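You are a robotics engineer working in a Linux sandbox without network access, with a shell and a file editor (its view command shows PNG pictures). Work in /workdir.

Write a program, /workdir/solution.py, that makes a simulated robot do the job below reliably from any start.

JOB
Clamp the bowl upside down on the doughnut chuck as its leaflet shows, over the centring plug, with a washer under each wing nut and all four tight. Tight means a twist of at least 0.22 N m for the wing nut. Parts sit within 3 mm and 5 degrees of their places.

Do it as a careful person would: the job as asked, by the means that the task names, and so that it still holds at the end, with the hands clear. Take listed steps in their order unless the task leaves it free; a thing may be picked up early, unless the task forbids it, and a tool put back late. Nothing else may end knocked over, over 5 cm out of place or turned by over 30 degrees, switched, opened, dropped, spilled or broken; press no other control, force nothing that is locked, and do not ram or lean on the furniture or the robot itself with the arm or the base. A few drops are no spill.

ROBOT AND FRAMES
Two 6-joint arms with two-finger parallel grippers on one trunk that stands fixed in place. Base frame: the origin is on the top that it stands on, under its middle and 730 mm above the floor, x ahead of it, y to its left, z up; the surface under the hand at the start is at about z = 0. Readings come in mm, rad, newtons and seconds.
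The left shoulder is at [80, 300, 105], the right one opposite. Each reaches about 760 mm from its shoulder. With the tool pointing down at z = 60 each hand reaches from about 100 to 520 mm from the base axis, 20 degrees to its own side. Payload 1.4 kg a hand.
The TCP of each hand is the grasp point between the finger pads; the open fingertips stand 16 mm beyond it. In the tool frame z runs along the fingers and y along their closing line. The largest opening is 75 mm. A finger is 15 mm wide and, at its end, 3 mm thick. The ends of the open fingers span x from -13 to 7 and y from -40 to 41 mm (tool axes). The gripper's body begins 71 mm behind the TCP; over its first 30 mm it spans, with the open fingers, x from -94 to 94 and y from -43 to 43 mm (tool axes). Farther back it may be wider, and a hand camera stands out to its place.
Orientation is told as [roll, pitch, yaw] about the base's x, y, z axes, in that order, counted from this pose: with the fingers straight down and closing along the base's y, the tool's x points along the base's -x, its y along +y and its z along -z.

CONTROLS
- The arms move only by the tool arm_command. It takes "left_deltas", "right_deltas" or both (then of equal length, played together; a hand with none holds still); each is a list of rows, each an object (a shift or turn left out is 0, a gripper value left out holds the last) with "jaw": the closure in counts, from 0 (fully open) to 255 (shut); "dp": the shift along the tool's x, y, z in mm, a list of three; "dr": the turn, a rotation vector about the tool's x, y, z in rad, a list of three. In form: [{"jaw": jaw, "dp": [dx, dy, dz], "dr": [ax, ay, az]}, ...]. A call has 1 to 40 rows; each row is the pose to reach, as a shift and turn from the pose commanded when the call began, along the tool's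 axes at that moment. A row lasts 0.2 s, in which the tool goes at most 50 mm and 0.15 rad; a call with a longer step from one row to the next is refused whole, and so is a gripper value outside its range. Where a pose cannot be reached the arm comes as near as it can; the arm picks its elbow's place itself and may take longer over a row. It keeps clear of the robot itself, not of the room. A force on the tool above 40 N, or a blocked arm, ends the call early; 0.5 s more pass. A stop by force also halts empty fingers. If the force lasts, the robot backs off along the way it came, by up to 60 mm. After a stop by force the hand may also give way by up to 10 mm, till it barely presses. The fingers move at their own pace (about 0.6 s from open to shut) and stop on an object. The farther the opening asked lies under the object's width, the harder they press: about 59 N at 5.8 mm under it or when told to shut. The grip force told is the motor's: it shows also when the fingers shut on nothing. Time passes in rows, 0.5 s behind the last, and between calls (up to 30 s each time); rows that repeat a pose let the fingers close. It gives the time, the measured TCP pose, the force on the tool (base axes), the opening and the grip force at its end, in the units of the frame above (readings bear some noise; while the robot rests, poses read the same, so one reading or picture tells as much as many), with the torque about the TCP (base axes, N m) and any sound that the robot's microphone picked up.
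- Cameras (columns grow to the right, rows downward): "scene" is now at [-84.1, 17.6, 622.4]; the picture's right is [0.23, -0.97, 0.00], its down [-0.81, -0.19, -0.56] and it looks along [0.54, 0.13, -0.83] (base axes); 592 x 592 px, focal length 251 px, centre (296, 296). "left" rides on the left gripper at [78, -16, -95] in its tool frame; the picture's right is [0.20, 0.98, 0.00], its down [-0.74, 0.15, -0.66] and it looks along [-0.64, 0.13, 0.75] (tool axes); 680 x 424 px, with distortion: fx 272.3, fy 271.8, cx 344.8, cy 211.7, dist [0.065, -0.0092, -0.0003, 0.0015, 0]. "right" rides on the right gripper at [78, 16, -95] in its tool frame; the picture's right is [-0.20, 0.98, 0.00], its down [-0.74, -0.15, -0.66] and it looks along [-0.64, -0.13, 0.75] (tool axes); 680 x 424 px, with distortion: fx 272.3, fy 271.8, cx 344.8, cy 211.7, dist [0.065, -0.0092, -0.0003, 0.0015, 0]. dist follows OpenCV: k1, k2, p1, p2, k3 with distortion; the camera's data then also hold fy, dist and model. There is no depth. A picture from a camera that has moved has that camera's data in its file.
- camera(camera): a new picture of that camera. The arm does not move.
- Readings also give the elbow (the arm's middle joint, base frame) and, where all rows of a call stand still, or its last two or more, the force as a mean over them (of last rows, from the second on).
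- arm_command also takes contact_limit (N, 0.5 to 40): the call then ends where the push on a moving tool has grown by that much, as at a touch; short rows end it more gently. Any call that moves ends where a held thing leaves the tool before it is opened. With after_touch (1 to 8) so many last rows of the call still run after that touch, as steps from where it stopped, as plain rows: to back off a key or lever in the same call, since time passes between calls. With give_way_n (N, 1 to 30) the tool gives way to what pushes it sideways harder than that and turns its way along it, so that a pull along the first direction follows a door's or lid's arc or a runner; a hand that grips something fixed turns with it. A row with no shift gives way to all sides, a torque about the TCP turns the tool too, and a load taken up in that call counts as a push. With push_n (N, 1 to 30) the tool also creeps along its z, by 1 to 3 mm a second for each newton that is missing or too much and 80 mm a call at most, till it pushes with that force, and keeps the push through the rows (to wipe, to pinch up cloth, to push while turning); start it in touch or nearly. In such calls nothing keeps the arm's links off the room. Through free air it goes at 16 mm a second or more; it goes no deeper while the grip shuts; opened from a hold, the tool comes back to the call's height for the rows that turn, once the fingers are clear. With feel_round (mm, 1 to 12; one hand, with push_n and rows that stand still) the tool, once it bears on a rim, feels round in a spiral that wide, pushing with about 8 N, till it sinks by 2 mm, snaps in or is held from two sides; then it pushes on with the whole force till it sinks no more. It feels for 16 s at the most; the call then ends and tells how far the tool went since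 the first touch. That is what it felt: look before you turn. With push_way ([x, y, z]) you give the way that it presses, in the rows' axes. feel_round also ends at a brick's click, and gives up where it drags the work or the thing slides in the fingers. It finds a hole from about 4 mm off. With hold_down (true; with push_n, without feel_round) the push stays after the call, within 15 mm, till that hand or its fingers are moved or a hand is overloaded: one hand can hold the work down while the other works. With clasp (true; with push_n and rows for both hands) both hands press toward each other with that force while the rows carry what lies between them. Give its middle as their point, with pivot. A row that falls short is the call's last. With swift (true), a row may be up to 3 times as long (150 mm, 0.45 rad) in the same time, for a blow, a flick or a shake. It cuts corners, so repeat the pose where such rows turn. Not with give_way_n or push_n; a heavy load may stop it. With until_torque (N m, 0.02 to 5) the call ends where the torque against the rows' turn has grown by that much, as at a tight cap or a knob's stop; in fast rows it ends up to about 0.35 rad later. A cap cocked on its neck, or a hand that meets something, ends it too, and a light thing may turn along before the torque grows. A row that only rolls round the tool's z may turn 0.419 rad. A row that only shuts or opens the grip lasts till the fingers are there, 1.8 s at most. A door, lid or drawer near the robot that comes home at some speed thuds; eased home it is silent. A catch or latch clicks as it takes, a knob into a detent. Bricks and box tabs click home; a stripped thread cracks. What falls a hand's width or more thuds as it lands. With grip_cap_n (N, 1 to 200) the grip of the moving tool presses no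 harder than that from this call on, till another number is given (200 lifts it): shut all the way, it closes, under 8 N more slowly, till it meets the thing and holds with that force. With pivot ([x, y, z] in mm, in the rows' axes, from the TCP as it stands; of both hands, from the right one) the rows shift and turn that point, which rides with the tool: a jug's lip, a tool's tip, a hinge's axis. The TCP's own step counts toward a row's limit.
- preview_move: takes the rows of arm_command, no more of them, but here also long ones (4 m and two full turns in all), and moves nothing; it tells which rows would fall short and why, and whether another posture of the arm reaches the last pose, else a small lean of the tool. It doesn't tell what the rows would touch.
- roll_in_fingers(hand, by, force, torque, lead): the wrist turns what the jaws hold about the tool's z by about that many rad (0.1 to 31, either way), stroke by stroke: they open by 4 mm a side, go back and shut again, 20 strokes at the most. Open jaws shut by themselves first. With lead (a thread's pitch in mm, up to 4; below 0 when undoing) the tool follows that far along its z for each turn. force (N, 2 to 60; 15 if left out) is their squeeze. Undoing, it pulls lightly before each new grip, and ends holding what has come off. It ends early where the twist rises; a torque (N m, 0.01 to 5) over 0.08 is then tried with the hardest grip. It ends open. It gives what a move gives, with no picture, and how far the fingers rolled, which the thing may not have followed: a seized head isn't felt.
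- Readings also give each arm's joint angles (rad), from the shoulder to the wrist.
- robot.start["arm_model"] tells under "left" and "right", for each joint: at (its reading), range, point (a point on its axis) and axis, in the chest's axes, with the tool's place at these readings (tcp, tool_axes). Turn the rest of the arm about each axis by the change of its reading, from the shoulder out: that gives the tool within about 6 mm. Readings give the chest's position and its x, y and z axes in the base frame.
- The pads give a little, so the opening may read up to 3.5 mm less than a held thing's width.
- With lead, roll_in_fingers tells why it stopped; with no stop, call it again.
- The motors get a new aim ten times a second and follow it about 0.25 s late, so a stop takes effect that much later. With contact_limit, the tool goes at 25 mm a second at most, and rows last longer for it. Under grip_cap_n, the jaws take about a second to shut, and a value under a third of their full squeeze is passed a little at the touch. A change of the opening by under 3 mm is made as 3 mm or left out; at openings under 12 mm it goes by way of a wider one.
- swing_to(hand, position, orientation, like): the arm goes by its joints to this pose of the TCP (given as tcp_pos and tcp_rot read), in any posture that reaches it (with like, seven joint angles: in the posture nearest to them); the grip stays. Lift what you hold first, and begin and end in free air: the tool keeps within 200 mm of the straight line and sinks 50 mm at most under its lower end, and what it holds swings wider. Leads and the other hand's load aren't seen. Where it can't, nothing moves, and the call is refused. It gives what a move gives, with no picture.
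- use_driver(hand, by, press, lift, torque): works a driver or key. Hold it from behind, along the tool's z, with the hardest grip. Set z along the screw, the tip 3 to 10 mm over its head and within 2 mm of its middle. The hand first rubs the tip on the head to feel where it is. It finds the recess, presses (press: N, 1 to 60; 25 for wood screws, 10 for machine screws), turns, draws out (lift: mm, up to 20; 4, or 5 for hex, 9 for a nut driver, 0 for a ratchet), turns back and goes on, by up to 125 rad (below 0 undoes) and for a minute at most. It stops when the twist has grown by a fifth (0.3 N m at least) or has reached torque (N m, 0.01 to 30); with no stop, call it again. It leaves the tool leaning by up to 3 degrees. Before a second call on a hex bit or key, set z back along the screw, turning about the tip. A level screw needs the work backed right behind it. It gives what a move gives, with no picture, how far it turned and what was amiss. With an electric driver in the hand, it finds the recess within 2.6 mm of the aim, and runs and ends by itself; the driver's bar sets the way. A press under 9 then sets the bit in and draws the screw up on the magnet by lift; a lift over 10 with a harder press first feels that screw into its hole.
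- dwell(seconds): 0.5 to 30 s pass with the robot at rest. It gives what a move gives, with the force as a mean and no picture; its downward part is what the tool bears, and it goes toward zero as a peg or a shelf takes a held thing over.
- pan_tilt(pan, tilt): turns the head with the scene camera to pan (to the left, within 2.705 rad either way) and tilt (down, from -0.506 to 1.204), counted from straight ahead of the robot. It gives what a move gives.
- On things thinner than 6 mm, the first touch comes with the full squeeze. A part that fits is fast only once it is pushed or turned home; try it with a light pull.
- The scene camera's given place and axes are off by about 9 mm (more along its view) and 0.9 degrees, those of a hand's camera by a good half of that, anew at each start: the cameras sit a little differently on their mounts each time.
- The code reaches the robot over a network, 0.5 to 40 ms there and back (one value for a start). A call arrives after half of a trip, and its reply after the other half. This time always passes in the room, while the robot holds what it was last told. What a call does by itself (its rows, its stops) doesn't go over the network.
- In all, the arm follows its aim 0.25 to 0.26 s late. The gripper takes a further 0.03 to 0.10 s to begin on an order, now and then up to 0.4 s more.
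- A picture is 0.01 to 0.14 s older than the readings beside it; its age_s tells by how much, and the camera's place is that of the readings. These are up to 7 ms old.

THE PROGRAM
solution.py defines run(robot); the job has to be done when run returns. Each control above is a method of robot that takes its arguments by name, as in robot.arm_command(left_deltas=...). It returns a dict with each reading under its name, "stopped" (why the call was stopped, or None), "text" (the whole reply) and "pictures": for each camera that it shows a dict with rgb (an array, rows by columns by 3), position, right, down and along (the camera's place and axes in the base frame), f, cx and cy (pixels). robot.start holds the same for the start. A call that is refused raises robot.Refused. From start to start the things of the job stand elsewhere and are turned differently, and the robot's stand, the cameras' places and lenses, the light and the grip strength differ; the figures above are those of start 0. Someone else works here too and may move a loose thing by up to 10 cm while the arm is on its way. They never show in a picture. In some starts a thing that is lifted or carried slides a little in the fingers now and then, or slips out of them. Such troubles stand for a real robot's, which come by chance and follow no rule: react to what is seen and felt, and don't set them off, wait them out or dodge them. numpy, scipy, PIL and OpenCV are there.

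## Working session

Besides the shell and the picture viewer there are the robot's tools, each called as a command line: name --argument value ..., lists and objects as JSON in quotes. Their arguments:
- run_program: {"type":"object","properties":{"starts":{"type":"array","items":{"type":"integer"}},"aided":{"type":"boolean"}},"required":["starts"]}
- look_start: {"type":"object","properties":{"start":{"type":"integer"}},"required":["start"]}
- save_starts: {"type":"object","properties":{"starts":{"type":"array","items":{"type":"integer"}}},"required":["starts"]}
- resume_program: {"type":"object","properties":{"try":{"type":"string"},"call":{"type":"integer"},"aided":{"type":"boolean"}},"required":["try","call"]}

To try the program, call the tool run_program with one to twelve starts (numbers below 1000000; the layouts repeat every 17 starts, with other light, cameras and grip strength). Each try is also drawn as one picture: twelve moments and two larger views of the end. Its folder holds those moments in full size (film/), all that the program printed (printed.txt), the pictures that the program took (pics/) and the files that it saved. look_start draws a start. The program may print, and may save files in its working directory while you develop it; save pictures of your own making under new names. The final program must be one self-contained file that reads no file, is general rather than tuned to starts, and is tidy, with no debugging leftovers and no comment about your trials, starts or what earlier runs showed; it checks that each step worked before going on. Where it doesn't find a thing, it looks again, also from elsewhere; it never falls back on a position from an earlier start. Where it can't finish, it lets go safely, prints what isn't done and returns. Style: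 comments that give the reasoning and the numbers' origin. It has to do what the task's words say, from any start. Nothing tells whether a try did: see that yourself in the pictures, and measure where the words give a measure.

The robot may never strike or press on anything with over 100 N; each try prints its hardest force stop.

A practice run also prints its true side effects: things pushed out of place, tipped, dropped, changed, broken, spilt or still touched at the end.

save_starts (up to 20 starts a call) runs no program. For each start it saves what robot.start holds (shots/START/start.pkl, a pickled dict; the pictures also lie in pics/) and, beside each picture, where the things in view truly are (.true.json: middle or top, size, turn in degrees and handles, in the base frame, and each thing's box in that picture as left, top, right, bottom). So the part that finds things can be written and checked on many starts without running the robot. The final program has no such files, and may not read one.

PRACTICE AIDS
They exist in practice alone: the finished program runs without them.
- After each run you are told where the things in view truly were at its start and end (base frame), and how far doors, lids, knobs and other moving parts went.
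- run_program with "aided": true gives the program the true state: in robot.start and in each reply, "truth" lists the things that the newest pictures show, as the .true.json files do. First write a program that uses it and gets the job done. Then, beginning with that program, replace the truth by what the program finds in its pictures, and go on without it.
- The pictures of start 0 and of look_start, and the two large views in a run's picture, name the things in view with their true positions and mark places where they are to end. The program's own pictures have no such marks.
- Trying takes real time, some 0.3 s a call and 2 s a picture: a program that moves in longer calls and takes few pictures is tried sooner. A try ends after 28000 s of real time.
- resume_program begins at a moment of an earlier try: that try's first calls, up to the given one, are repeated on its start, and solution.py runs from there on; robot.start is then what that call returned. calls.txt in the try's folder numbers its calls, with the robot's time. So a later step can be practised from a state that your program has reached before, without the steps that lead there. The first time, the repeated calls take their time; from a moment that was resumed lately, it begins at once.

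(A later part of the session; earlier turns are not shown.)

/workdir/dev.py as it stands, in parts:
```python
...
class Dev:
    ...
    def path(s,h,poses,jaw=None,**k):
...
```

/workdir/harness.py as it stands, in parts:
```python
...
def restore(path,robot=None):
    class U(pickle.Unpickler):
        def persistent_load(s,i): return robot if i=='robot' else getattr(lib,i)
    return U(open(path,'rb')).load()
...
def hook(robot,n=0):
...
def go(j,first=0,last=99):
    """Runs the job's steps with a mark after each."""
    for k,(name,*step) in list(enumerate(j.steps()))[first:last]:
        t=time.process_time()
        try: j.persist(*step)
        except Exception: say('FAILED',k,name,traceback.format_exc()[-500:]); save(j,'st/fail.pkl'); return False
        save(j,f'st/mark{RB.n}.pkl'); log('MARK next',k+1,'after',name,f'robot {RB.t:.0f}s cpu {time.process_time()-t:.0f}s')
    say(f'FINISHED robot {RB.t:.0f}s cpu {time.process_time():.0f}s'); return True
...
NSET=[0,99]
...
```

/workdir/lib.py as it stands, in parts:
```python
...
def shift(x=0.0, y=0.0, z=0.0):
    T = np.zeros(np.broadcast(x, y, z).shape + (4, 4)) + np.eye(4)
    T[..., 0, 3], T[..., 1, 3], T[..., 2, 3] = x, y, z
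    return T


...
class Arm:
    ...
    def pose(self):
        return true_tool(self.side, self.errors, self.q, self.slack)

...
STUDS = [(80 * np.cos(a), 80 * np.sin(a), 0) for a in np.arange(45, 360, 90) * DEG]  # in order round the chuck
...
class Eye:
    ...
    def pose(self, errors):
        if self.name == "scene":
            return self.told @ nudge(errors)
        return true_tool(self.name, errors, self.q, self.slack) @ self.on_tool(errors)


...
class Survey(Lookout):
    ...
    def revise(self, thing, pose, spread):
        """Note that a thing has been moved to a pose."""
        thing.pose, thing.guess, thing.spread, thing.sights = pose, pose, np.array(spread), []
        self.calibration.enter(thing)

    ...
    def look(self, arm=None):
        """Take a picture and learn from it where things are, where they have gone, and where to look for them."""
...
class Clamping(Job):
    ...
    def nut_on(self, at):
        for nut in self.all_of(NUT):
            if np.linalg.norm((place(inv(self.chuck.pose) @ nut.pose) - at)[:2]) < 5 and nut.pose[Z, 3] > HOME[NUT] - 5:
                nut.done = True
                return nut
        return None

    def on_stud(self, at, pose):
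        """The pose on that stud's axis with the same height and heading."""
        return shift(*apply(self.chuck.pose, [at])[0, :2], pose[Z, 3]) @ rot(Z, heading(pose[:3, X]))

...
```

```bash
cd /workdir; cat src/d_arm.py src/m_job.py src/l_hands.py
```

```text
# ---------------------------------------------------------------- the arms

# The servos act like springs (N m per rad: torque read over distance from the command), and a
# joint comes to rest about DRAG short of its command, and by DRAG_PER_LOAD more for each N m that it bears.
STIFFNESS = np.array([80.0, 80, 80, 10, 10, 10])
DRAG = np.array([3.2, 2.3, 2.5, 5, 6, 6]) * 1e-3
DRAG_PER_LOAD = np.array([0, 1, 1, 2.5, 0, 0]) * 1e-3
OPEN = 75.0
DOWNWARD = np.diag([-1.0, 1, -1])  # the tool's axes from which its orientation is counted

# What is fitted anew for each arm: joint offsets, sag per N m of weight, the first joint's backlash,
# the seat of the arm and that of its camera. Guesses and spreads are those of calibrations by camera.
OFFSETS, SAG, SLACK, SEAT, MOUNT = slice(0, 6), slice(6, 10), 10, slice(11, 17), slice(17, 23)
ARM_GUESS = np.r_[0, 0.007, 0, 0, 0, 0, 5e-4, 6e-4, 0.009, 0.016, -0.002, 0, 0, 0, 0, -0.0145, 0, np.zeros(6)]
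ARM_SPREAD = np.r_[0.008, 0.008, 0.01, 0.04, 0.03, 0.045, 4e-4, 4e-4, 0.004, 0.004, 0.001,
                   3, 3, 3, 0.005, 0.006, 1e-5, 4, 3.5, 6, 0.007, 0.007, 0.007]
# The hand is read within millimetres even where the wrist is degrees off, so the seat makes up for
# what the wrist's offsets do to the TCP in a common posture.
WRIST_LEVERS = jacobian("left", np.array([0, 0.44, 1.33, 1.37, 0, 0]))[:3] * [0, 0, 0, 1, 1, 1]


def joint_errors(side, errors, q, slack):
    """True joint angles less the read ones."""
    out = errors[..., OFFSETS] + np.zeros(np.shape(q))
    out[..., 1:5] += errors[..., SAG] * weight_torque(side, q)[..., 1:5]
    out[..., 0] += errors[..., SLACK] * slack
    return out


def seat(side, errors):
    step = errors[..., SEAT].copy()
    step[..., :3] -= errors[..., OFFSETS] @ WRIST_LEVERS.T
    return SHOULDER[side] @ nudge(step) @ inv(SHOULDER[side])


def true_tool(side, errors, q, slack):
    return seat(side, errors) @ forward(side, q + joint_errors(side, errors, q, slack))


class Arm:
    """One arm: its readings, its fitted errors, and moves in true coordinates."""

    def __init__(self, robot, side):
        self.robot, self.side, self.other = robot, side, None
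        self.errors = ARM_GUESS.copy()
        self.slack = 0.0          # which side of its backlash the first joint lies on, -1 to 1
        self.opening = OPEN       # as last asked for
        self.held = None          # the kind of thing in the fingers ...
        self.hold = None          # ... its pose in the tool's frame ...
        self.held_width = 0.0     # ... and what the fingers read on it
        self.unlucky = []         # postures in which the present step has met a setback
        self.read(robot.start)
        self.aim = self.q.copy()  # the posture last commanded
        self.mount = inv(forward(side, self.q)) @ camera_pose(robot.start["pictures"][side])

    def read(self, reply):
        """Take in a reply. Angles read in steps of 0.1 degree, the TCP finer, so they are merged."""
        side = self.side
        a = np.array(reply[side + "_joint angles"], float)
        mirror = -1 if side == "left" else 1
        q = np.array([mirror * a[0], a[1], a[3], a[4], mirror * (a[5] - np.pi / 2), mirror * a[6]])
        told = shift(*reply[side + "_tcp_pos"])
        told[:3, :3] = Rotation.from_euler("xyz", reply[side + "_tcp_rot"]).as_matrix() @ DOWNWARD
        weight = 1 / np.repeat([0.1, 6e-4], 3)
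        J = jacobian(side, q) * weight[:, None]
        self.q = q + np.linalg.solve(J.T @ J + np.eye(6) / 8e-4 ** 2, J.T @ (gap(forward(side, q), told) * weight))
        self.width = reply[side + "_gripper_width"]
        self.squeeze = reply[side + "_finger_force"]
        self.force, self.twist = np.array(reply[side + "_wrist_force"]), reply[side + "_moment"][Z]

    @property
    def pose(self):
        return true_tool(self.side, self.errors, self.q, self.slack)

    def posture(self, T):
        """The readings at which the tool is truly at T."""
        q = inverse(self.side, inv(seat(self.side, self.errors)) @ T)
        return q - joint_errors(self.side, self.errors, q, 0)

    def links(self, q):
        return seat(self.side, self.errors) @ frames(self.side, q + joint_errors(self.side, self.errors, q, 0))

    def drag(self, q):
        return DRAG + DRAG_PER_LOAD * np.abs(weight_torque(self.side, q))

    def strain(self, q, force=(0, 0, 0), point=(0, 0, 0), torque=(0, 0, 0)):
        """How far the command must lead to carry the load and to exert a force and torque."""
        need = jacobian(self.side, q, point).T @ np.r_[np.multiply(force, 1e-3), torque]
        if self.held is not None:
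            need += jacobian(self.side, q, place(self.hold))[Z] * 9.81e-3 * GRIPS[self.held].mass
        return need / STIFFNESS

    def exerted(self, point=(0, 0, 0)):
        """Force at a point of the tool, and torque about the upright, that explain the joints' lag."""
        lag, drag = self.aim - self.q - self.strain(self.q), self.drag(self.q)
        J = jacobian(self.side, self.q, point)[[0, 1, 2, 5]].T * [1e-3, 1e-3, 1e-3, 1]
        return np.linalg.lstsq(J / (STIFFNESS * drag)[:, None], lag / drag, rcond=None)[0]

    def play(self, postures, opening=None, pace=1.0, **options):
        """Command postures one after the other, in as many rows and calls as the limits ask for."""
        rows, at = [], self.aim
        for q in np.clip(postures, LOWEST + 0.005, HIGHEST - 0.005):
            for count in itertools.count(1):
                way = np.linspace(at, q, count + 1)
                T = forward(self.side, way)
                steps = np.linalg.norm(step_of(inv(T[:-1]) @ T[1:]).reshape(-1, 2, 3), axis=2)
                if (steps < np.multiply(pace, (46, 0.14))).all():
                    break
            rows.extend(way[1:])
            at = q
        for first in range(0, len(rows), 40):
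            part = np.array(rows[first:first + 40])
            steps = step_of(inv(forward(self.side, self.aim)) @ forward(self.side, part))
            deltas = [{"dp": s[:3].tolist(), "dr": s[3:].tolist()} for s in steps]
            if opening is not None:
                deltas[0]["jaw"] = int(round(255 * (1 - opening / OPEN)))
                self.opening = opening
            before = self.q
            reply = self.robot.arm_command(**{self.side + "_deltas": deltas}, **options)
            self.read(reply)
            self.aim = part[-1]
            trail = self.q[0] - np.r_[before[0], part[:, 0]]
            far = trail[np.abs(trail) > 0.015]
            self.slack = np.sign(far[-1]) if far.size else np.clip(self.slack + trail[0] / 0.002, -1, 1)
            short = "out of reach" in reply["text"]
            if reply["stopped"]:
                # A stop sets the command of both arms to where they are.
                self.other.read(reply)
                self.aim, self.other.aim = self.q.copy(), self.other.q.copy()
            elif short:
                short = np.linalg.norm(place(forward(self.side, self.aim) - forward(self.side, self.q))) > 20
                self.rest()
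            # A knock on a held thing can pass for its loss; the fingers tell whether it is still there.
            alarm = re.search(r"row (\d+).*left the tool", reply["stopped"] or "")
            if alarm and (self.held is None or abs(self.width - self.held_width) < 1):
                return self.play(np.reshape(rows[first + int(alarm[1]):], (-1, 6)), pace=pace, **options)
            if reply["stopped"] or short:
                raise Stopped(f"the {self.side} arm stopped short ({reply['stopped'] or 'out of reach'})")

    def rest(self):
        """Command the posture that the arm has. Rows count from the last command, so that must be known."""
        T, q, mirror = forward(self.side, self.q), self.q, -1 if self.side == "left" else 1
        self.aim = q.copy()
        with contextlib.suppress(self.robot.Refused):
            self.read(self.robot.swing_to(
                hand=self.side, position=place(T).tolist(),
                orientation=Rotation.from_matrix(T[:3, :3] @ DOWNWARD).as_euler("xyz").tolist(),
                like=[mirror * q[0], q[1], 0, q[2], q[3], mirror * q[4] + np.pi / 2, mirror * q[5]]))

    def follow(self, postures, force=(0, 0, 0), point=(0, 0, 0), **options):
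        """Go through postures, leading each joint by its drag, its load and a force (or one for each posture)."""
        postures = np.atleast_2d(postures)
        if np.isnan(postures).any():
            raise Setback(f"out of the {self.side} arm's reach")
        aims, at = [], self.q
        for q, push in zip(postures, np.broadcast_to(force, (len(postures), 3))):
            aims.append(q + self.drag(q) * np.clip((q - at) / 0.004, -1, 1) + self.strain(q, push, point))
            at = q
        self.play(aims, **options)

    def glide(self, T, stride=10.0, **options):
        """Go straight to T, so many mm a row."""
        step = step_of(inv(self.pose) @ T)
        count = int(max(np.linalg.norm(step[:3]) / stride, np.linalg.norm(step[3:]) / 0.12)) + 1
        self.follow(self.posture(between(self.pose, T, count)), **options)

    def settle(self, T, point=(0, 0, 0), within=0.6, height=1.2, angle=0.015, tries=12):
        """Bring a point of the tool to its place in T, in free air. Returns the miss in mm.

        The joints stick and then slip by about 5 mrad, so small corrections cannot be shared out
        among all six. Each try moves only the set of joints that promises the smallest miss.
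        """
        weight = 1 / np.array([within, within, height, angle, angle, angle])
        extra = np.zeros(6)
        for attempt in range(tries + 1):
            q = self.q
            miss = gap(self.pose @ shift(*point), T @ shift(*point)) * weight
            if attempt == tries or (np.linalg.norm(miss[:3]) < 1 and np.linalg.norm(miss[3:]) < 1.5):
                return np.linalg.norm(miss[:2]) * within
            J, options = jacobian(self.side, q, point) * weight[:, None], []
            for chosen in list(itertools.product((False, True), repeat=6))[1:]:
                move = np.linalg.lstsq(J * chosen, miss, rcond=None)[0]
                move = np.sign(move) * np.maximum(np.abs(move), 0.0035) * chosen
                options.append((np.sum((miss - J @ move) ** 2) + np.sum((0.0015 * J * chosen) ** 2), move))
            move = min(options, key=lambda o: o[0])[1]
            extra = np.where(move * extra > 0, extra, 0)
            self.play([q + move + 0.8 * self.drag(q) * np.sign(move) + extra + self.strain(q)])
            extra = np.where(np.abs(self.q - q) > 0.002, 0, extra + 0.002 * np.sign(move))

    def shut(self, force):
        """Close on what is between the fingers; a capped grip takes about a second."""
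        self.play([self.aim] * 6, opening=0, grip_cap_n=force)
        return self.width

    def open(self, opening):
        """Open the fingers; a wrist that is wound up is eased first, or it would spring."""
        self.held = None
        if np.abs(self.aim - self.q).max() > 0.03:
            self.play([self.q])
        self.play([self.aim] * 2, opening=opening)


# ---------------------------------------------------------------- the job

# Heights of a part's underside over the bench: where it would first touch if it were off its place,
# and where it is let go. The ring is let go early, because the inner finger would meet the bowl.
TOUCH = {PLUG: 58.5, BOWL: 57.0, RING: STUD_TOP, WASHER: STUD_TOP, NUT: STUD_TOP}
RELEASE = {PLUG: CHUCK_TOP - 1, BOWL: CHUCK_TOP - 1, RING: RING_SEAT + 6, WASHER: RING_SEAT + RING_THICKNESS + 5, NUT: STUD_TOP - 3}
HOME = {PLUG: CHUCK_TOP, BOWL: CHUCK_TOP, RING: RING_SEAT, WASHER: RING_SEAT + RING_THICKNESS,
        NUT: RING_SEAT + RING_THICKNESS + WASHER_THICKNESS - 0.8}  # the cork gives a little
OVER_STUDS = STUD_TOP + 16
# How wide a part is rubbed about in one round after the other, from its start to its end. At 1 the aim
# circles by 2.5 mm and pushes sideways as hard as down, which takes the part some 3 mm round its place.
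RUBS = [(0.2, 0.7), (0.7, 1.2), (1.2, 1.5), (1.5, 0.5), (0.5, 0.3)]


class Job(Hands):
    @property
    def chuck(self):
        return self.all_of(CHUCK)[0]

    def goal(self, kind, at):
        """The stop over the chuck's middle or over one of its studs."""
        poses = self.chuck.pose @ shift(at[X], at[Y], RELEASE[kind]) @ (FINELY_ROUND if kind is NUT else alike(kind))
        # A far stud asks for more lean than the bench allows where the washer is taken; its hole has play for that.
        tilts = np.repeat([0, 6, 12] if kind is WASHER else [0], len(poses)) * DEG
        return Stop(np.resize(poses, (len(tilts), 4, 4)) @ rot(Y, -tilts), OVER_STUDS - RELEASE[kind], 30 * tilts)

    def goal_costs(self, kind, at, grasps=None):
        """By arm, pose and grasp. The more the tool leans, the flatter its camera sees the place."""
        lean = np.pi - tilt_of(GRIPS[kind].grasps if grasps is None else grasps)
        costs = self.table(kind, self.goal(kind, at), grasps) + (0.2 if kind in (PLUG, BOWL) else 0.8) * (lean / 0.52) ** 3
        if kind is NUT:
            # The thread takes a nut the more surely the farther it can be turned there, and seldom under 20 degrees.
            strides = free_strides(costs) / 3
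            costs = np.where(strides >= 1, costs + 0.4 * (12 - strides) + 10 / (strides + 2) + 8 * np.maximum(2.5 - strides, 0), np.inf)
        return costs

    def take(self, kind, at):
        """Get a part into the hand that can bring it to its place, and return that arm."""
        return self.fetch(kind, self.goal_costs(kind, at).min(axis=1))

    def misjudged(self, shot, point):
        """How far off its true place the arm that took this picture will meet a point near the chuck."""
        anchor = next((thing for thing in self.all_of(RING) if thing.done), self.chuck)
        return apply(self.local(shot, anchor) @ inv(anchor.pose), [point])[0] - point

    def aim(self, arm, at):
        """Bring the held part to just over its place, turned to suit how it is seen to lie in the fingers.

        Returns that place at the bench's height, as the arm will meet it.
        """
        kind, chosen = arm.held, None
        for _ in range(4):
            costs = self.goal_costs(kind, at, inv(arm.hold)[None])[self.number(arm), :, 0]
            if np.isinf(costs).all():
                raise Setback(f"the {kind.name} lies badly in the fingers")
            if chosen is not None and costs[chosen] < costs.min() + 3:
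                break
            chosen, goal = np.argmin(costs), self.goal(kind, at)
            self.approach(arm, goal.poses[chosen] @ inv(arm.hold), goal.rise)
            self.check_hold(arm)
            shot = self.look_in_hand(arm)
        else:
            raise Setback(f"the {kind.name} keeps sliding in the fingers")
        pose = self.goal(kind, at).poses[chosen]
        target = shift(*self.misjudged(shot, place(pose)) - RELEASE[kind] * UP) @ pose
        above = shift(z=TOUCH[kind] + 4) @ target @ inv(arm.hold)
        arm.glide(above)
        arm.settle(above, place(arm.hold), within=0.7, tries=8)
        return target

    def height(self, arm, target):
        return place(arm.pose @ arm.hold - target)[Z]

    def lower(self, arm, target, height):
        arm.glide(shift(z=height) @ target @ inv(arm.hold), stride=3)

    def rub(self, arm, target, widths):
        """Press the held part on what holds it up and circle with it, so that a hole finds its stud and does not jam."""
        phase, width = 0.95 * np.arange(20), np.linspace(*widths, 20)
        way = rot(Z, phase)[:, :3, X] * width[:, None]
        poses = shift(*(2.5 * way + (self.height(arm, target) - 1) * UP).T) @ target @ rot(Z, 0.03 * width * np.sin(1.7 * phase))
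        arm.follow(arm.posture(poses @ inv(arm.hold)), force=PRESS * (0.8 * way - UP), point=place(arm.hold))

    def work_on(self, arm, target):
        """Bring the held part down over its stud or studs; tells whether it went."""
        kind = arm.held
        # The wrist gives more than its readings tell, so a part that is held up may seem some mm lower.
        through = 0.4 * TOUCH[kind] + 0.6 * RELEASE[kind]
        self.lower(arm, target, TOUCH[kind] - 6)
        for widths in RUBS:
            if self.height(arm, target) > through:
                self.rub(arm, target, widths)
        went = self.height(arm, target) <= through
        self.lower(arm, target, RELEASE[kind] - 1 if went else TOUCH[kind] + 14)
        return went

    def sits(self, kind, at):
        """Is a part of this kind down in that place? Then it is done: the pin, the plug and the studs leave it no play.

        A part that has not gone on stands some mm higher, or askew. It cannot be lower than its place.
        """
        for thing in self.all_of(kind):
            off = place(inv(self.chuck.pose) @ thing.pose) - at - HOME[kind] * UP
            if np.linalg.norm(off[:2]) < 3.5 and -10 < off[Z] < (2.5 if kind is BOWL else 5) and tilt_of(thing.pose) < 5 * DEG:
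                thing.done = True
                return True
        return False

    def look_in_place(self, kind, at):
        """A part that has gone missing may have got to its place all the same, or part of the way down."""
        if self.missing(kind) > 0:
            way, tilt = (TOUCH[kind] - HOME[kind]) / 3, 0.01 if kind is NUT else 0.05
            thing = self.enter(kind, self.chuck.pose @ shift(at[X], at[Y], HOME[kind] + way),
                               (3, 3, way, tilt, tilt, 0.9 if kind is NUT else 1e-3))
            if self.check(thing, 2) and len(thing.sights) < 2:
                self.things.remove(thing)

    def seat(self, kind, at=(0, 0, 0)):
        self.look_in_place(kind, at)
        self.take_stock()
        if self.sits(kind, at):
            return
        arm = self.take(kind, at)
        if not any(self.work_on(arm, self.aim(arm, at)) for _ in range(3)):
            raise Setback(f"the {kind.name} does not go on")
        self.let_go(arm, arm.width + (7 if kind is RING else 12), OVER_STUDS - RELEASE[kind] + 5)
        thing = self.enter(kind, self.chuck.pose @ shift(at[X], at[Y], HOME[kind]), (2, 2, 3, 0.03, 0.03, 0.01 if kind.turns else 1e-3))
        self.look(arm)
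        if not any(self.check(thing, sights) and self.sits(kind, at) for sights in (2, 4)):
            raise Setback(f"the {kind.name} is not in its place")


def free_strides(costs):
    """For each heading of a nut (the second axis, which goes once round), by how many it can go on, half a turn at most."""
    return np.cumprod([np.roll(np.isfinite(costs), -k, axis=1) for k in range(costs.shape[1] // 2 + 1)], axis=0).sum(axis=0) - 1


# ---------------------------------------------------------------- taking and putting

PRESS = 4.5  # what a part is pressed down with: enough to rule over the joints' friction


class Hands(Planner):
    """Takes things up and puts them down, by what the hand's own camera shows just before."""

    def local(self, shot, thing):
        """A thing's pose as the arm will meet it: the arm's remaining error is the same for this picture."""
        if thing not in shot.fits:
            return thing.pose
        pose = self.camera(shot) @ shot.fits[thing].pose
        return pose @ rot(Z, heading((inv(pose) @ thing.pose)[:3, X])) if thing.kind is RING else pose

    def approach(self, arm, tool, rise, opening=None):
        self.travel(arm, arm.posture(shift(z=rise) @ tool), opening)

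    def rise(self, arm, height):
        """Straight up, and where the wrist runs out of travel, leaning."""
        q = arm.posture(between(arm.pose, shift(z=height) @ arm.pose, 4))
        q = q[np.isfinite(q).all(axis=1)]
        if len(q):
            arm.follow(q)

    def holding(self, arm):
        return arm.held is not None and abs(arm.width - arm.held_width) < 0.25 * arm.held_width

    def check_hold(self, arm):
        if not self.holding(arm):
            raise Setback(f"the {arm.held.name} has slipped from the fingers")

    def hover(self, arm, thing, grasp, rise, opening):
        """Bring the hand over a thing that may have been nudged. Returns the thing, entered anew, and the last picture."""
        thing = self.renew(thing)
        # The ring's holes show only from above.
        if thing.kind is RING and not self.check(thing):
            raise Setback("the ring is not where it was")
        for last in (False, True):
            self.approach(arm, thing.pose @ grasp, rise, opening)
            shot = self.look(arm)
            if last or (thing in shot.fits and self.calibration.doubt(thing, X, Y) < 1.5):
                return thing, shot
            # It is gone, or dim from this side, or seen too flat. A look from above tells.
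            if not self.check(thing, len(thing.sights) + 1):
                raise Setback(f"the {thing.kind.name} is not where it was")

    def push(self, leg):
        """Push a thing along the bench, with the fingertips sliding lightly on what is below them."""
        arm, kind, way = leg.arm, leg.thing.kind, unit(leg.move)
        back = shift(*-RUN_UP * way)
        thing, shot = self.hover(arm, leg.thing, inv(leg.thing.pose) @ back @ leg.thing.pose @ leg.start, 20, 0)
        (start, end), tips = self.local(shot, thing) @ [leg.start, leg.end], (0, 0, TIP)
        arm.glide(shift(z=4) @ back @ start)
        arm.settle(shift(z=4) @ back @ start, tips, within=1.5, height=2, angle=0.05, tries=6)
        arm.follow(arm.posture(back @ start), force=-0.5 * UP, point=tips)
        # The arm gives by up to 10 mm a newton, so it has to lead by all that friction can ask for.
        force = (0.5 + 12 * GRIPS[kind].mass) * way - 0.5 * UP
        arm.follow(arm.posture(between(back @ start, end, int(np.linalg.norm(leg.move) / 4))), force=force, point=tips)
        self.things.remove(thing)
        self.rise(arm, 20)
        self.check(self.enter(kind, shift(*leg.move) @ thing.pose, kind.spread(12, 0.8)), 2)

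    def rake(self, leg):
        """Take the ring, draw a thing nearer with it, and put the ring down again."""
        arm = self.fetch(RING, self.ways_to_rake(leg)[1].min(axis=1))
        self.look_in_hand(arm)
        poses, costs = self.ways_to_rake(leg, inv(arm.hold)[None])
        if np.isinf(costs[self.number(arm)]).all():
            raise Setback("the ring lies badly in the fingers")
        pose, thing, way = poses[np.argmin(costs[self.number(arm)])], self.all_of(leg.kind)[0], unit(leg.move)
        self.approach(arm, pose @ inv(arm.hold), RISE)
        self.check_hold(arm)
        self.look_in_hand(arm)
        start = pose @ inv(arm.hold)
        edge = apply(inv(start), [place(pose) - RING_EDGE[X] * unit(UP - pose[Z, Z] * pose[:3, Z])])[0]
        arm.glide(start, stride=5)
        arm.settle(start, edge, within=2.5, height=2, angle=0.05, tries=6)
        end = shift(*leg.move + RAKE_RUN_UP * way) @ start
        arm.follow(arm.posture(between(start, end, int(np.linalg.norm(place(end - start)) / 4))),
                   force=5 * GRIPS[leg.kind].mass * way, point=edge)
        self.things.remove(thing)
        thing = self.enter(leg.kind, shift(*leg.move) @ thing.pose, leg.kind.spread(12, 0))
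        arm.glide(shift(*-6 * way) @ end)
        self.rise(arm, RISE)
        self.set_aside(arm)
        self.check(thing, 2)

    def pick(self, leg):
        arm, kind = leg.arm, leg.thing.kind
        thing, shot = self.hover(arm, leg.thing, leg.take @ leg.grasp, RISE, leg.opening)
        pose = self.local(shot, thing) @ leg.take
        tool = pose @ leg.grasp
        tips = (0, 0, TIP)
        arm.glide(shift(z=12) @ tool)
        arm.settle(shift(z=12) @ tool, tips, within=1.0, tries=5)
        # Fingers that have to come that near the bench are set on it: the joints are soft enough for that.
        lowest = apply(tool, [(x, 0, TIP) for x in (-FINGER_EDGE, FINGER_EDGE)])[:, Z].min() - self.floor_under(thing.middle)
        arm.glide(shift(z=-lowest - 2) @ tool if lowest < 2 else tool, stride=4)
        if lowest >= 2:
            arm.settle(tool, tips, within=1.5, height=0.9, angle=0.03, tries=3)
        arm.shut(GRIPS[kind].squeeze)
        self.things.remove(thing)
        # The pads centre the thing and square it; where it lies along them stays as it was.
        arm.held, arm.hold, arm.held_width = kind, inv(leg.grasp), arm.width
        arm.hold[[X, Z], 3] = (inv(arm.pose) @ pose)[[X, Z], 3]
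        if abs(arm.width - leg.width) > 3.5:
            arm.open(leg.opening)
            self.rise(arm, RISE)
            self.make_sure(kind, pose)
            raise Setback(f"the fingers closed to {arm.held_width:.0f} mm on the {kind.name}")
        self.rise(arm, RISE)
        self.check_hold(arm)

    def make_sure(self, kind, pose):
        """Enter a thing that should be near a pose, and make sure of it."""
        thing = self.enter(kind, pose, kind.spread(3, 0.15) * [1, 1, 3, 3, 3, 1])
        return thing if self.check(thing) else None

    def look_in_hand(self, arm):
        """Take a picture, and find in it how the held thing lies in the fingers; it may have slid."""
        shot = self.look(arm)
        tool, hand = inv(shot.eye.on_tool(arm.errors)), shot.robot[0]
        # It can swivel about the line between the pads, and slide along them.
        lever = np.eye(6)
        lever[:3, 3:] = np.cross(np.eye(3), place(arm.hold) - (0, 0, 10)).T
        root = turned(tool) @ lever * [1.2, 0.4, 1.2, 0.025, 0.05, 0.025]
        fits = [shot.view.locate(arm.held, [tool @ arm.hold], wide ** 2 * root @ root.T, [hand], self.rng, tries)
                for wide, tries in ((1, 2), (3, 6))]
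        if None not in fits:
            fit = fits[1] if fits[1].support > fits[0].support + 0.06 else fits[0]
            if fit.support > 0.3:
                arm.hold = inv(tool) @ fit.pose
        return shot

    def let_go(self, arm, opening, rise=RISE):
        arm.open(opening)
        self.rise(arm, rise)

    def set_down(self, arm, pose):
        """Rest the held thing on the bench."""
        kind = arm.held
        self.approach(arm, pose @ inv(arm.hold), RISE)
        self.check_hold(arm)
        self.look_in_hand(arm)
        tool = pose @ inv(arm.hold)
        arm.glide(shift(z=6) @ tool)
        arm.glide(shift(z=-2) @ tool, stride=3)
        pose = arm.pose @ arm.hold
        self.let_go(arm, min(arm.width + 15, OPEN))
        # It settles in the nearest of its ways to rest.
        rests = kind.rests[:2] + kind.rests[-1:] if kind is NUT else [np.eye(4)]
        rest = max(rests, key=lambda rest: rest[Z, :3] @ pose[Z, :3])
        pose = shift(*place(pose)[:2]) @ rot(Z, heading(pose[:3, X])) @ shift(*place(rest) * [-1, -1, 0]) @ rest
        thing = self.enter(kind, pose, (3, 3, 0.5, 0.03, 0.03, 0.15) if kind is NUT else kind.spread(3, 0.1))
        self.look(arm)
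        self.check(thing, 2 if kind is NUT else 1)

    def set_aside(self, arm):
        """Put down a thing that lies badly in the fingers, as nearly upright as they can."""
        kind = arm.held
        tools = pointing(STRIDE * np.arange(24)[:, None], np.arange(-35, 66, 2.5) * DEG).reshape(-1, 4, 4)
        poses = lowered(kind, tools @ arm.hold)
        poses[:, :2, 3] = 0
        poses[:, Z, 3] += np.maximum(3 - apply(poses @ inv(arm.hold), FINGER_BALLS[:, :3])[..., Z].min(axis=1), 0)
        poses = np.concatenate([shift(*spot) @ poses for spot in self.free_spots(kind, 12)] or [poses[:0]])
        costs = self.costs(arm, poses @ inv(arm.hold), RISE, arm.width + 15) + (kind is not NUT) * 30 * tilt_of(poses)
        if np.isinf(costs).all():
            raise Setback(f"no room to put the {kind.name} down")
        self.set_down(arm, poses[np.argmin(costs)])

    def fetch(self, kind, goal_costs):
        """Get a thing of this kind into the hand that can bring it to its place, and return that arm."""
        for _ in range(7):
            self.take_stock()
            leg = self.plan([thing for thing in self.all_of(kind) if not thing.done], goal_costs)
            if not isinstance(leg, Leg):
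                (self.push if isinstance(leg, Push) else self.rake)(leg)
                continue
            self.pick(leg)
            if leg.put is None:
                return leg.arm
            self.set_down(leg.arm, leg.put)
        raise Setback(f"the {kind.name} does not come to rest as it should")
```

```bash
cd /workdir; cat src/i_look.py src/j_survey.py; cat dev_full.py dev_lim.py; cat build.py
```

```text
# ---------------------------------------------------------------- looking for things

# robot: its own parts that are in the way; fits: of the things that were sighted in the picture
Shot = collections.namedtuple("Shot", "eye view robot fits")
LIMBS = [(link, Shape(brick(low, high))) for link, low, high in ARM_BOXES]
MAST = Shape(rod(55, 0, 75, 12), rod(30, 75, 450, 8))


class Lookout(Bench):
    """Takes pictures, finds things in them, and keeps the calibration up to date."""

    def __init__(self, robot):
        super().__init__(robot)
        self.robot = robot
        self.calibration = Calibration(self.arms)

    def shoot(self, arm=None):
        name = arm.side if arm else "scene"
        return self.develop(self.robot.camera(camera=name)["pictures"][name], arm)

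    def develop(self, picture, arm):
        shot = Shot(Eye(picture, arm), View.of(picture), [], {})
        if arm:
            self.sight_fingers(shot, arm)
            tool = inv(shot.eye.on_tool(arm.errors))
            shot.robot.append((hand_shape(arm.width), tool))
            if arm.held is not None:
                shot.robot.append((arm.held.shape, tool @ arm.hold))
        back = inv(self.camera(shot))
        shot.robot.append((MAST, back))
        for other in self.arms.values():
            if other is not arm:
                shot.robot.extend((shape, back @ other.links(other.q)[link]) for link, shape in LIMBS)
        return shot

    def sight_fingers(self, shot, arm):
        """The fingers in the picture tell how the camera sits on the hand. A few sightings are enough."""
        count = sum(thing is None and eye.name == arm.side for eye, thing, *_ in self.calibration.sightings)
        if arm.held is None and count < 8:
            kind = fingers(arm.width)
            guess, spread = self.calibration.expect(shot.eye, kind, np.eye(4), on_tool=True)
            fit = shot.view.locate(kind, [guess], spread, [(Shape(PALM), guess)], self.rng)
            if fit and fit.support > 0.5:
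                self.calibration.add(shot.eye, kind, None, fit)
                self.calibration.adjust()

    def camera(self, shot):
        return shot.eye.pose(self.calibration.errors[shot.eye.name])

    def blockers(self, shot, but=None):
        back = inv(self.camera(shot))
        return shot.robot + [(thing.kind.shape, back @ thing.pose) for thing in self.things if thing is not but]

    def tinted(self, shot, kind, T):
        """Does the surface differ from the bench around it as this kind's does?"""
        a, b, c = apply(T, kind.shape.triangles[kind.shape.facing(place(inv(T)))]).swapaxes(0, 1)
        area = np.linalg.norm(np.cross(b - a, c - a), axis=1)
        inside = self.rng.choice((a + b + c) / 3, 60, p=area / area.sum())
        around = apply(T, 1.35 * kind.shape.radius * rot(Z, np.arange(40))[:, :3, X])
        colours = []
        for points in (inside, around):
            columns, rows = shot.view.project(points[shot.view.shows(points)]).astype(int).T
            if not len(rows):
                return False
            colours.append(np.median(shot.view.lab[rows, columns], axis=0))
        return (colours[0] - colours[1]) @ kind.tint[0] > kind.tint[1]

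    def scan(self, shot, kind, floor=0.0, count=6):
        """Likely poses of a kind on a level surface, from matching its plan with the picture as seen from above."""
        camera, view = self.camera(shot), shot.view
        scale = 1.2 * (camera[Z, 3] - floor) / view.focal[0]
        x, y = np.meshgrid(*[np.arange(-230, 231) * scale + at for at in place(camera)[:2] + 130 * scale * camera[:2, Z]])
        height = floor + {CHUCK: CHUCK_TOP, BOWL: 5}.get(kind, kind.rests[0][Z, 3] + kind.shape.middle[Z] * (kind is not NUT))
        points = apply(inv(camera), np.dstack([x, y, np.full(x.shape, height)]))
        above = View(cv2.remap(view.lab, view.project(points).astype(np.float32), None, cv2.INTER_LINEAR), (1, 1), (0, 0))
        above.grain = view.grain
        free = view.in_sight(points[1::3, 1::3], self.blockers(shot))
        above.tensor[..., 1:] *= cv2.resize(cv2.erode(free.astype(np.uint8), None), x.shape)[..., None]
        poses = [T @ rest for rest in kind.rests for T in kind.headings(2 if kind is RING else max(0.07, 2.5 * scale / kind.shape.radius))]
        scores = []
        for T in poses:
            points, along, weights = kind.shape.outline(apply(inv(T), [(10, 10, 1e4)])[0], T[Z, :3], 70)
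            normals = np.cross(along @ T[:3, :3].T, UP)[:, :2]
            scores.append(above.match(230 + apply(T, points)[:, :2] / scale, normals, weights, np.array([230, 230])))
        which, score = np.argmax(scores, axis=0), np.max(scores, axis=0)
        for _ in range(count):
            _, best, _, (column, row) = cv2.minMaxLoc(score)
            cv2.circle(score, (column, row), int(0.7 * kind.shape.radius / scale), 0, -1)
            yield shift(x[row, column], y[row, column], floor) @ poses[which[row, column]]

    def scan_for_leaflet(self, shot, count=6):
        """It has no plan to speak of, so its face is tried all over the bench, in strides of 90 mm."""
        def faces_camera(T):
            return place(inv(T @ SHEET))[Z] > 150  # seen edge-on, it would match any straight line

        back, view, options = inv(self.camera(shot)), shot.view, []
        for x, y, yaw in itertools.product(range(200, 1000, 90), range(-720, 721, 90), np.arange(-180, 60, 6) * DEG):
            T = back @ shift(x, y) @ rot(Z, yaw)
            if faces_camera(T) and view.shows(apply(T, [LEAFLET.shape.middle]))[0]:
                _, pixels, normals, weights, shown = view.trace(LEAFLET.shape, T, [], 80)
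                _, score, _, at = cv2.minMaxLoc(view.match(pixels, normals, weights, np.array([14, 14])))
                middle = apply(T, [LEAFLET.shape.middle])
                slide = view.motion(middle, place(T))[0, :, :3] @ back[:3, :2]
                pose = shift(*np.linalg.solve(slide, np.subtract(at, 14))) @ inv(back) @ T
                options.append((score * shown * faces_camera(back @ pose), pose))
        return [pose for _, pose in sorted(options, key=lambda o: -o[0])[:count]]

    def spot(self, shot, kind, floor=0.0, count=6):
        """Things of a kind that a picture shows and that are not known yet, as fits, the best first."""
        back, blockers, fits = inv(self.camera(shot)), self.blockers(shot), []
        spread = turned(back) @ np.diag(kind.spread(15 if kind is LEAFLET else 4, 0.08) ** 2) @ turned(back).T
        for pose in self.scan_for_leaflet(shot) if kind is LEAFLET else self.scan(shot, kind, floor, count):
            # The plan says little about the turn of what stands tall.
            tall = kind is CHUCK or (kind is NUT and tilt_of(pose) < 0.5)
            guesses = back @ pose @ (kind.headings(0.2) if tall else [np.eye(4)])
            fit = shot.view.locate(kind, guesses, spread + Calibration.floor(shot.eye, kind, guesses[0]), blockers, self.rng, 2)
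            if fit and fit.shown > 0.4 and (kind.tint is None or self.tinted(shot, kind, fit.pose)):
                fits.append(fit)
        return sorted(fits, key=lambda fit: -fit.merit)


# ---------------------------------------------------------------- knowing where everything is

# In the order in which they hide each other least.
STOCK = {LEAFLET: 1, RING: 1, CHUCK: 1, BOARD: 1, BOWL: 1, PLUG: 1, REST: 1, WASHER: 4, NUT: 4}
SPOTS = np.array([(x, y, 0) for x in range(-50, 900, 50) for y in range(-750, 751, 50)], float)


class Survey(Lookout):
    """Keeps the list of things true: sights them in every picture, and searches for those that are missing."""

    def __init__(self, robot):
        super().__init__(robot)
        self.leads = []                   # (merit, kind, pose) of what may be a missing thing
        self.seen = np.zeros(len(SPOTS))  # how well each spot of the bench has been searched
        self.lost_at = {}                 # where a kind was last known to be
        self.decoys = []                  # where something looked like a missing thing from one side only

    def enter(self, kind, pose, spread):
        self.things.append(Thing(kind, pose, spread))
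        self.calibration.enter(self.things[-1])
        return self.things[-1]

    def revise(self, thing, pose, spread):
        """Note that a thing has been moved to a pose."""
        thing.pose, thing.guess, thing.spread, thing.sights = pose, pose, np.array(spread), []
        self.calibration.enter(thing)

    def renew(self, thing):
        """Enter a thing anew, as one that may have been nudged since it was seen."""
        self.things.remove(thing)
        return self.enter(thing.kind, thing.pose, (2.5, 2.5, 0.6, 0.03, 0.03, 0.1 if thing.kind.turns else 1e-3))

    def lose(self, thing):
        if thing in self.things:
            self.things.remove(thing)
            self.note_loss(thing.kind, thing.middle)

    def note_loss(self, kind, point):
        self.lost_at[kind] = point * [1, 1, 0]
        self.seen[:] = 0

    def missing(self, kind):
        return STOCK[kind] - len(self.all_of(kind)) - sum(arm.held is kind for arm in self.arms.values())

    def record(self, shot, thing, fit):
        shot.fits[thing] = fit
        self.calibration.add(shot.eye, thing.kind, thing, fit)
        thing.misses = 0
        if shot.eye.name != "scene":
            thing.sights.append(unit(thing.middle - place(self.camera(shot))))

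    def adopt(self, shot, kind, fit):
        """Enter a thing that was spotted, as resting on a level surface."""
        pose = self.camera(shot) @ fit.pose
        if kind.give is FLAT:
            pose = level(pose)
            pose[Z, 3] = self.floor_under(place(pose))
        thing = self.enter(kind, pose, kind.spread(40, 1.0))
        self.record(shot, thing, fit)
        self.calibration.adjust()
        return thing

    def sight(self, shot, thing):
        """Fit a known thing near where it should show. Bare bench gives a support near 0.1, clutter 0.3."""
        kind, blockers = thing.kind, self.blockers(shot, thing)
        guess, spread = self.calibration.expect(shot.eye, kind, thing.pose, thing)
        distance = np.linalg.norm(apply(guess, [kind.shape.middle]))
        shown = shot.view.trace(kind.shape, guess, blockers, 60)[-1]
        if distance > (300 if kind.small else 1000 if shot.eye.name == "scene" else 650) or shown < (0.35 if kind.small else 0.2):
            return
        doubt = np.sqrt(np.trace(spread[:3, :3]))
        fit = shot.view.locate(kind, [guess], spread, blockers, self.rng, tries=4 if doubt > 2 else 2)
        if fit and fit.merit > (0.28 if kind is NUT and doubt < 4 else 0.42):
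            self.record(shot, thing, fit)
            if doubt > 4:
                self.calibration.adjust()
        elif shown > 0.75 and distance < 450:
            thing.misses += 1

    def look(self, arm=None):
        """Take a picture and learn from it where things are, where they have gone, and where to look for them."""
        shot = self.shoot(arm)
        for thing in sorted(self.things, key=lambda thing: (thing.kind.small, -len(thing.sights))):
            self.sight(shot, thing)
            if thing.misses >= 3 and not (thing.done or thing.kind.small or thing.kind in (CHUCK, LEAFLET)):
                self.lose(thing)
        if shot.fits:
            self.calibration.adjust(1)
        return shot

    def note_leads(self, shot, kinds):
        for kind in kinds:
            if self.missing(kind) > 0:
                self.leads += [(fit.merit, kind, self.camera(shot) @ fit.pose) for fit in self.spot(shot, kind, count=5)]

    def look_at(self, target, distances, unlike=()):
        """Look at a point with a hand's camera: from high above, where bare metal shows bright, but unlike earlier sights."""
        for farther in (1, 1.4, 2):
            options = []
            for arm in self.arms.values():
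                if arm.held is None:
                    q, sight = self.viewpoints(arm, target, np.multiply(distances, farther), 45)
                    alike = np.max(sight @ np.reshape([*unlike, UP], (-1, 3)).T, axis=1, initial=-1)
                    cost = (np.arccos(-sight[:, Z]) + 1.5 * np.maximum(0.5 - np.arccos(alike.clip(-1, 1)), 0)
                            + 0.04 * np.linalg.norm(q - arm.q, axis=1))
                    options += [(cost[k], arm, q[k]) for k in np.argsort(cost)[:1]]
            if options:
                _, arm, q = min(options, key=lambda option: option[0])
                self.travel(arm, q, opening=OPEN, margin=35)
                return self.look(arm)
        return None

    def look_closely(self, kind, pose, unlike=()):
        return self.look_at(apply(pose, [kind.shape.middle])[0], (175, 215) if kind.small else (230, 300), unlike)

    def check(self, thing, sights=1):
        """Look at a thing until it has been seen so often; lose it if three pictures do not show it."""
        tried = list(thing.sights)
        for _ in range(sights + 2):
            if len(thing.sights) >= sights or thing not in self.things:
                break
            shot = self.look_closely(thing.kind, thing.pose, tried)
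            if shot:
                tried.append(unit(thing.middle - place(self.camera(shot))))
        if not thing.sights:
            self.lose(thing)
        return thing in self.things

    def search_further(self, kind):
        """Look at the part of the bench that is likeliest to hold the kind and has been searched least."""
        known = np.array([thing.middle for thing in self.things])
        near = self.lost_at.get(kind, np.median(known, axis=0))
        reach = np.min([np.linalg.norm(SPOTS - place(T), axis=1) for T in SHOULDER.values()], axis=0)
        likely = np.exp(-np.linalg.norm(SPOTS - near, axis=1) / 250) * (reach < 780) * (distance_to(self.obstacles(top=False), SPOTS) > 0)
        apart = np.linalg.norm(SPOTS[:, None] - SPOTS, axis=2)
        best = np.argmax(np.exp(-(apart / 110) ** 2) @ (likely * np.exp(-self.seen)))
        shot = self.look_at(SPOTS[best], (260, 330))
        self.seen += np.exp(-(apart[best] / 80) ** 2)
        return shot

    def note_searched(self, shot):
        points = apply(inv(self.camera(shot)), SPOTS)
        shown = shot.view.in_sight(points, self.blockers(shot), border=20)
        self.seen += 3 * shown * (self.camera(shot)[Z, 3] / np.linalg.norm(points, axis=1)) ** 8

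    def spot_anywhere(self, shot, kind):
        """What has been lost may have fallen on something else."""
        fits = self.spot(shot, kind)
        for thing in self.things:
            if kind in self.lost_at and thing.kind in FLOORS and thing in shot.fits:
                floor = thing.pose[Z, 3] + FLOORS[thing.kind]
                fits += [fit for fit in self.spot(shot, kind, floor)
                         if abs(self.floor_under(place(self.camera(shot) @ fit.pose)) - floor) < 1]
        return sorted(fits, key=lambda fit: -fit.merit)

    def find(self, kind):
        """Search for one more thing of a kind: follow the best lead, or else look where no picture has looked."""
        for _ in range(24):
            self.leads = [(merit, k, pose) for merit, k, pose in self.leads if merit > (0.33 if k is NUT else 0.45)
                          and all(np.linalg.norm(place(pose) - thing.middle) > 1.3 * k.shape.radius for thing in self.all_of(k))]
            mine = [lead for lead in self.leads if lead[1] is kind]
            if mine:
                pose = max(mine, key=lambda lead: lead[0])[2]
                shot = self.look_closely(kind, pose)
            else:
                shot = self.search_further(kind)
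            found = []
            if shot:
                self.note_searched(shot)
                self.note_leads(shot, [other for other in (BOARD, BOWL, PLUG, REST) if other is not kind])
                for fit in self.spot_anywhere(shot, kind):
                    at = self.camera(shot) @ fit.pose
                    if fit.merit > (0.45 if kind is NUT else 0.58) and np.linalg.norm(place(fit.pose)) < (270 if kind.small else 450):
                        taken = [thing.middle for thing in self.all_of(kind)] + self.decoys
                        if self.missing(kind) > 0 and all(np.linalg.norm(place(at) - point) > kind.shape.radius for point in taken):
                            found.append(self.adopt(shot, kind, fit))
                    else:
                        self.leads.append((fit.merit, kind, at))
            for thing in found:
                if kind.small and self.check(thing, 2) and len(thing.sights) < 2:
                    self.things.remove(thing)
                    self.decoys.append(thing.middle)
            if mine:
                self.leads = [lead for lead in self.leads if lead[1] is not kind or np.linalg.norm(place(lead[2] - pose)) > 25]
            if self.missing(kind) <= 0:
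                return
        self.decoys = []
        raise Setback(f"no {kind.name} to be found")

    def take_stock(self):
        """See to it that all things of the job are known."""
        for kind in (RING, CHUCK, BOARD, BOWL, PLUG, WASHER, NUT):
            if kind is WASHER and self.missing(kind) > 0:
                self.look_at_pegs()
            if self.missing(kind) > 0:
                self.find(kind)

    def look_at_pegs(self):
        """Which pegs hold washers? The board may have been moved, so it is all looked at afresh."""
        board = self.all_of(BOARD)[0]
        self.things = [thing for thing in self.things if thing is not board and not
                       (thing.kind is WASHER and abs(thing.pose[Z, 3] - PEG_SHOULDER) < 3)]
        if not self.check(self.enter(BOARD, board.pose, BOARD.spread(10, 0.1)), 2):
            self.find(BOARD)
        hoped, tried = [self.enter(WASHER, self.all_of(BOARD)[0].pose @ shift(x, y, PEG_SHOULDER), (1.5, 1.5, 0.5, 0.02, 0.02, 1e-3))
                        for x, y, _ in PEGS], []
        for washer in hoped * 2:
            if not washer.sights and washer.misses < 2:
                shot = self.look_closely(WASHER, washer.pose, tried)
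                tried += [unit(washer.middle - place(self.camera(shot)))] if shot else []
        self.things = [thing for thing in self.things if thing.sights or thing not in hoped]

    def overview(self):
        """Find the large things with the head's camera, before and after the arms have made way."""
        shots = [self.develop(self.robot.start["pictures"]["scene"], None)]
        for arm in self.arms.values():
            arm.follow([np.r_[arm.q[0], PARKED[1:]], PARKED])
        for pans in ((0.45, -0.45), (0, 0.9, -0.9)):
            for pan in pans:
                self.robot.pan_tilt(pan=pan, tilt=0.95)
                shots.append(self.shoot())
            for kind, enough in ((LEAFLET, 0.42), (RING, 0.6), (CHUCK, 0.55), (BOARD, 0.6), (BOWL, 0.6), (PLUG, 0.65), (REST, 0.55)):
                if self.missing(kind):
                    fits = [(fit, shot) for shot in shots for fit in self.spot(shot, kind, count=4)]
                    fits.sort(key=lambda pair: -pair[0].merit)
                    self.leads += [(fit.merit, kind, self.camera(shot) @ fit.pose) for fit, shot in fits]
                    if fits and fits[0][0].merit > enough:
                        thing = self.adopt(fits[0][1], kind, fits[0][0])
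                        for shot in shots:
                            if thing not in shot.fits:
                                self.sight(shot, thing)
            if not (self.missing(LEAFLET) or self.missing(CHUCK)):
                return
        raise Setback("the chuck and its leaflet are not to be seen")

    def calibrate(self, arm):
        """Look at the large things nearest to the arm from postures as unlike each other as can be."""
        postures = [arm.q]
        for count, rank in enumerate((0, 0, 1, 1, 2, 0, 1)):
            large = sorted((thing for thing in self.things if thing.kind in (CHUCK, RING, BOARD, BOWL, PLUG)),
                           key=lambda thing: np.linalg.norm(thing.middle - place(SHOULDER[arm.side])))
            for farther in (1, 1.4, 2):
                q, _ = self.viewpoints(arm, large[rank % len(large)].middle, np.multiply((230, 320), farther), 50)
                if len(q) > 5:
                    novelty = np.linalg.norm(q[:, None] - postures, axis=2).min(axis=1)
                    postures.append(q[np.argmax(novelty) if count else np.argmin(novelty)])
                    self.travel(arm, postures[-1], opening=30 if count == 1 else OPEN, margin=50)
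                    shot = self.look(arm)
                    if count > 2:
                        self.note_leads(shot, (RING, BOARD, BOWL, PLUG, REST, NUT))
                    break
import sys; sys.path.insert(0,'/workdir')
from harness import *
import harness; harness.QUIET=True
def run(robot): go(Worker(hook(robot)))
import sys; sys.path.insert(0,'/workdir')
from harness import *
import harness; harness.NSET[1]=7
def run(robot): go(Worker(hook(robot)))
import glob,sys
src=''.join(open(f).read() for f in sorted(glob.glob('/workdir/src/*.py')))
open('/workdir/lib.py','w').write(src)
if 'final' in sys.argv: open('/workdir/solution.py','w').write(src)
```

```bash
cd /workdir; python3 build.py; cat > dev_far.py <<'E'
import sys; sys.path.insert(0,'/workdir')
from harness import *
import harness; harness.NSET[1]=10; harness.LIMIT=1700
def run(robot):
    rb=hook(robot,757); j=restore('/workdir/runs/063_start49/st/0758.pkl',rb); l,r=j.arms.values(); l.other,r.other=r,l
    j.look(r)
    n=j.nut_on(STUDS[1]); j.revise(n,j.on_stud(STUDS[1],shift(z=99-n.pose[2,3])@n.pose),(.5,.5,4,.01,.01,.9))
    go(j,10,13)
E
cp dev_far.py solution.py
```

```text
(no output)
```

resume_program --try "063_start49" --call 757 --aided true

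```text
start 49: the program ran to its end; ended at 2986 s after 755 calls; force stops 4, the hardest at 40 N; side effects: none; picture: runs/068_start49/film.png
truly, at the start (base frame, mm): centring plug middle [603.0, -106.0, 13.0], turned 6.0 degrees; turned bowl middle [796.0, 123.0, 28.0], turned -153.0 degrees; plywood clamp ring middle [413.0, 339.0, 15.0], turned 2.0 degrees; steel washer middle [100.0, -48.0, 19.0], turned -2.0 degrees; steel washer middle [156.0, -50.0, 19.0], turned -2.0 degrees; steel washer middle [212.0, -52.0, 19.0], turned -2.0 degrees; steel washer middle [268.0, -55.0, 19.0], turned -2.0 degrees; wing nut middle [334.0, -51.0, 6.0], turned 118.0 degrees; wing nut middle [262.0, -131.0, 6.0], turned 136.0 degrees; wing nut middle [393.0, -29.0, 6.0], turned -153.0 degrees; wing nut middle [125.0, 64.0, 6.0], turned 37.0 degrees; ring rest middle [278.0, 259.0, 8.0], turned -7.0 degrees; long peg board middle [185.0, -27.0, 11.0], turned -2.0 degrees; chuck leaflet middle [760.0, 334.0, 133.0], turned 0.0 degrees
truly, at the end (base frame, mm): turned bowl middle [636.0, 56.0, 76.0], turned -167.0 degrees; plywood clamp ring middle [635.0, 56.0, 86.0], turned 0.0 degrees; steel washer middle [692.0, -1.0, 94.0], turned -106.0 degrees; steel washer middle [691.0, 112.0, 94.0], turned 91.0 degrees; steel washer middle [578.0, 112.0, 92.0], turned 29.0 degrees; wing nut middle [692.0, 112.0, 105.0], turned -87.0 degrees; wing nut middle [578.0, 112.0, 103.0], turned 54.0 degrees; wing nut middle [691.0, -2.0, 105.0], turned 45.0 degrees; ring rest middle [277.0, 259.0, 8.0], turned -7.0 degrees
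 94.0 94.1 yaw -10 -56 seen 1 (105.0, -59.0)
959 spin 1 11 None right lean 46 z 100.5 -> 94.8 94.8 yaw 70 70 seen 0 (106.0, -92.0)
978 spin 1 3 None right lean 46 z 95.6 -> 93.6 94.7 yaw 70 104 seen 1 (105.0, -87.0)
987 spin 1 2 None right lean 46 z 94.7 -> 93.6 93.6 yaw 70 70 seen 0 (104.0, 50.0)
1041 drive 0 180 -> 180 False z 92.6 yaw -158 seen 0 (103.0, 116.0)
1041 MARK shove robot 2320s
1059 SETBACK the right arm stopped short (stopped in row 1 (right hand): the force on the tool passed i
1062 shove 2 4 False yaw -14 -> -18 seen 0 (106.0, 144.0)
1070 SETBACK the right arm stopped short (out of reach)
1077 lose wing nut [692.24  -3.4  104.97]
1077 SETBACK the fingers closed to 0 mm on the wing nut
1096 spin 2 3 None right lean 62 z 95.5 -> 94.0 94.0 yaw 40 40 seen 0 (106.0, 130.0)
1110 spin 2 2 None left lean 58 z 95.3 -> 93.5 93.5 yaw -20 -20 seen 0 (106.0, 127.0)
1124 spin 2 2 None right lean 62 z 94.8 -> 93.5 94.4 yaw 50 122 seen 1 (106.0, 125.0)
1124 MARK shove robot 2511s
1141 SETBACK the right arm stopped short (stopped in row 1 (right hand): the force on the tool passed i
1144 shove 2 28 False yaw 122 -> 94 seen 0 (105.0, 93.0)
1179 MARK shove robot 2572s
1195 SETBACK the right arm stopped short (stopped in row 1 (right hand): the force on the tool passed i
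1198 shove 2 0 False yaw 17 -> 17 seen 0 (105.0, 47.0)
1215 MARK shove robot 2618s
1231 shove 2 140 False yaw 18 -> -135 seen 1 (105.0, 45.0)
1231 drive 2 180 -> 274 False z 94.9 yaw -135 seen 1 (105.0, 45.0)
1262 lose wing nut [579.38  -2.56 103.21]
1262 SETBACK the fingers closed to 2 mm on the wing nut
1269 SETBACK the right arm stopped short (out of reach)
1315 drive 1 180 -> 134 True z 93.3 yaw 172 seen 1 (104.0, 172.0)
1341 MARK shove robot 2783s
1358 shove 3 11 True yaw -76 -> -84 seen 1 (105.0, -83.0)
1358 drive 3 180 -> 41 True z 94.9 yaw -84 seen 1 (105.0, -83.0)
1414 drive 0 180 -> 180 False z 92.4 yaw 56 seen 1 (103.0, 60.0)
1433 MARK shove robot 2892s
1449 SETBACK the right arm stopped short (stopped in row 1 (right hand): the force on the tool passed i
1452 shove 2 9 False yaw -162 -> -156 seen 1 (105.0, 46.0)
1466 drive 2 180 -> 25 True z 95.0 yaw -135 seen 1 (105.0, 45.0)
1477 drive 1 180 -> 3 True z 93.2 yaw 172 seen 1 (103.0, 172.0)
1477 MARK shove robot 2946s
1495 shove 3 3 True yaw -82 -> -86 seen 0 (105.0, -87.0)
1495 drive 3 180 -> 3 True z 94.6 yaw -86 seen 0 (105.0, -87.0)
1510 drive 0 180 -> 7 True z 92.7 yaw 54 seen 1 (103.0, 54.0)
1512 FINISHED robot 2986s cpu 108s
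```

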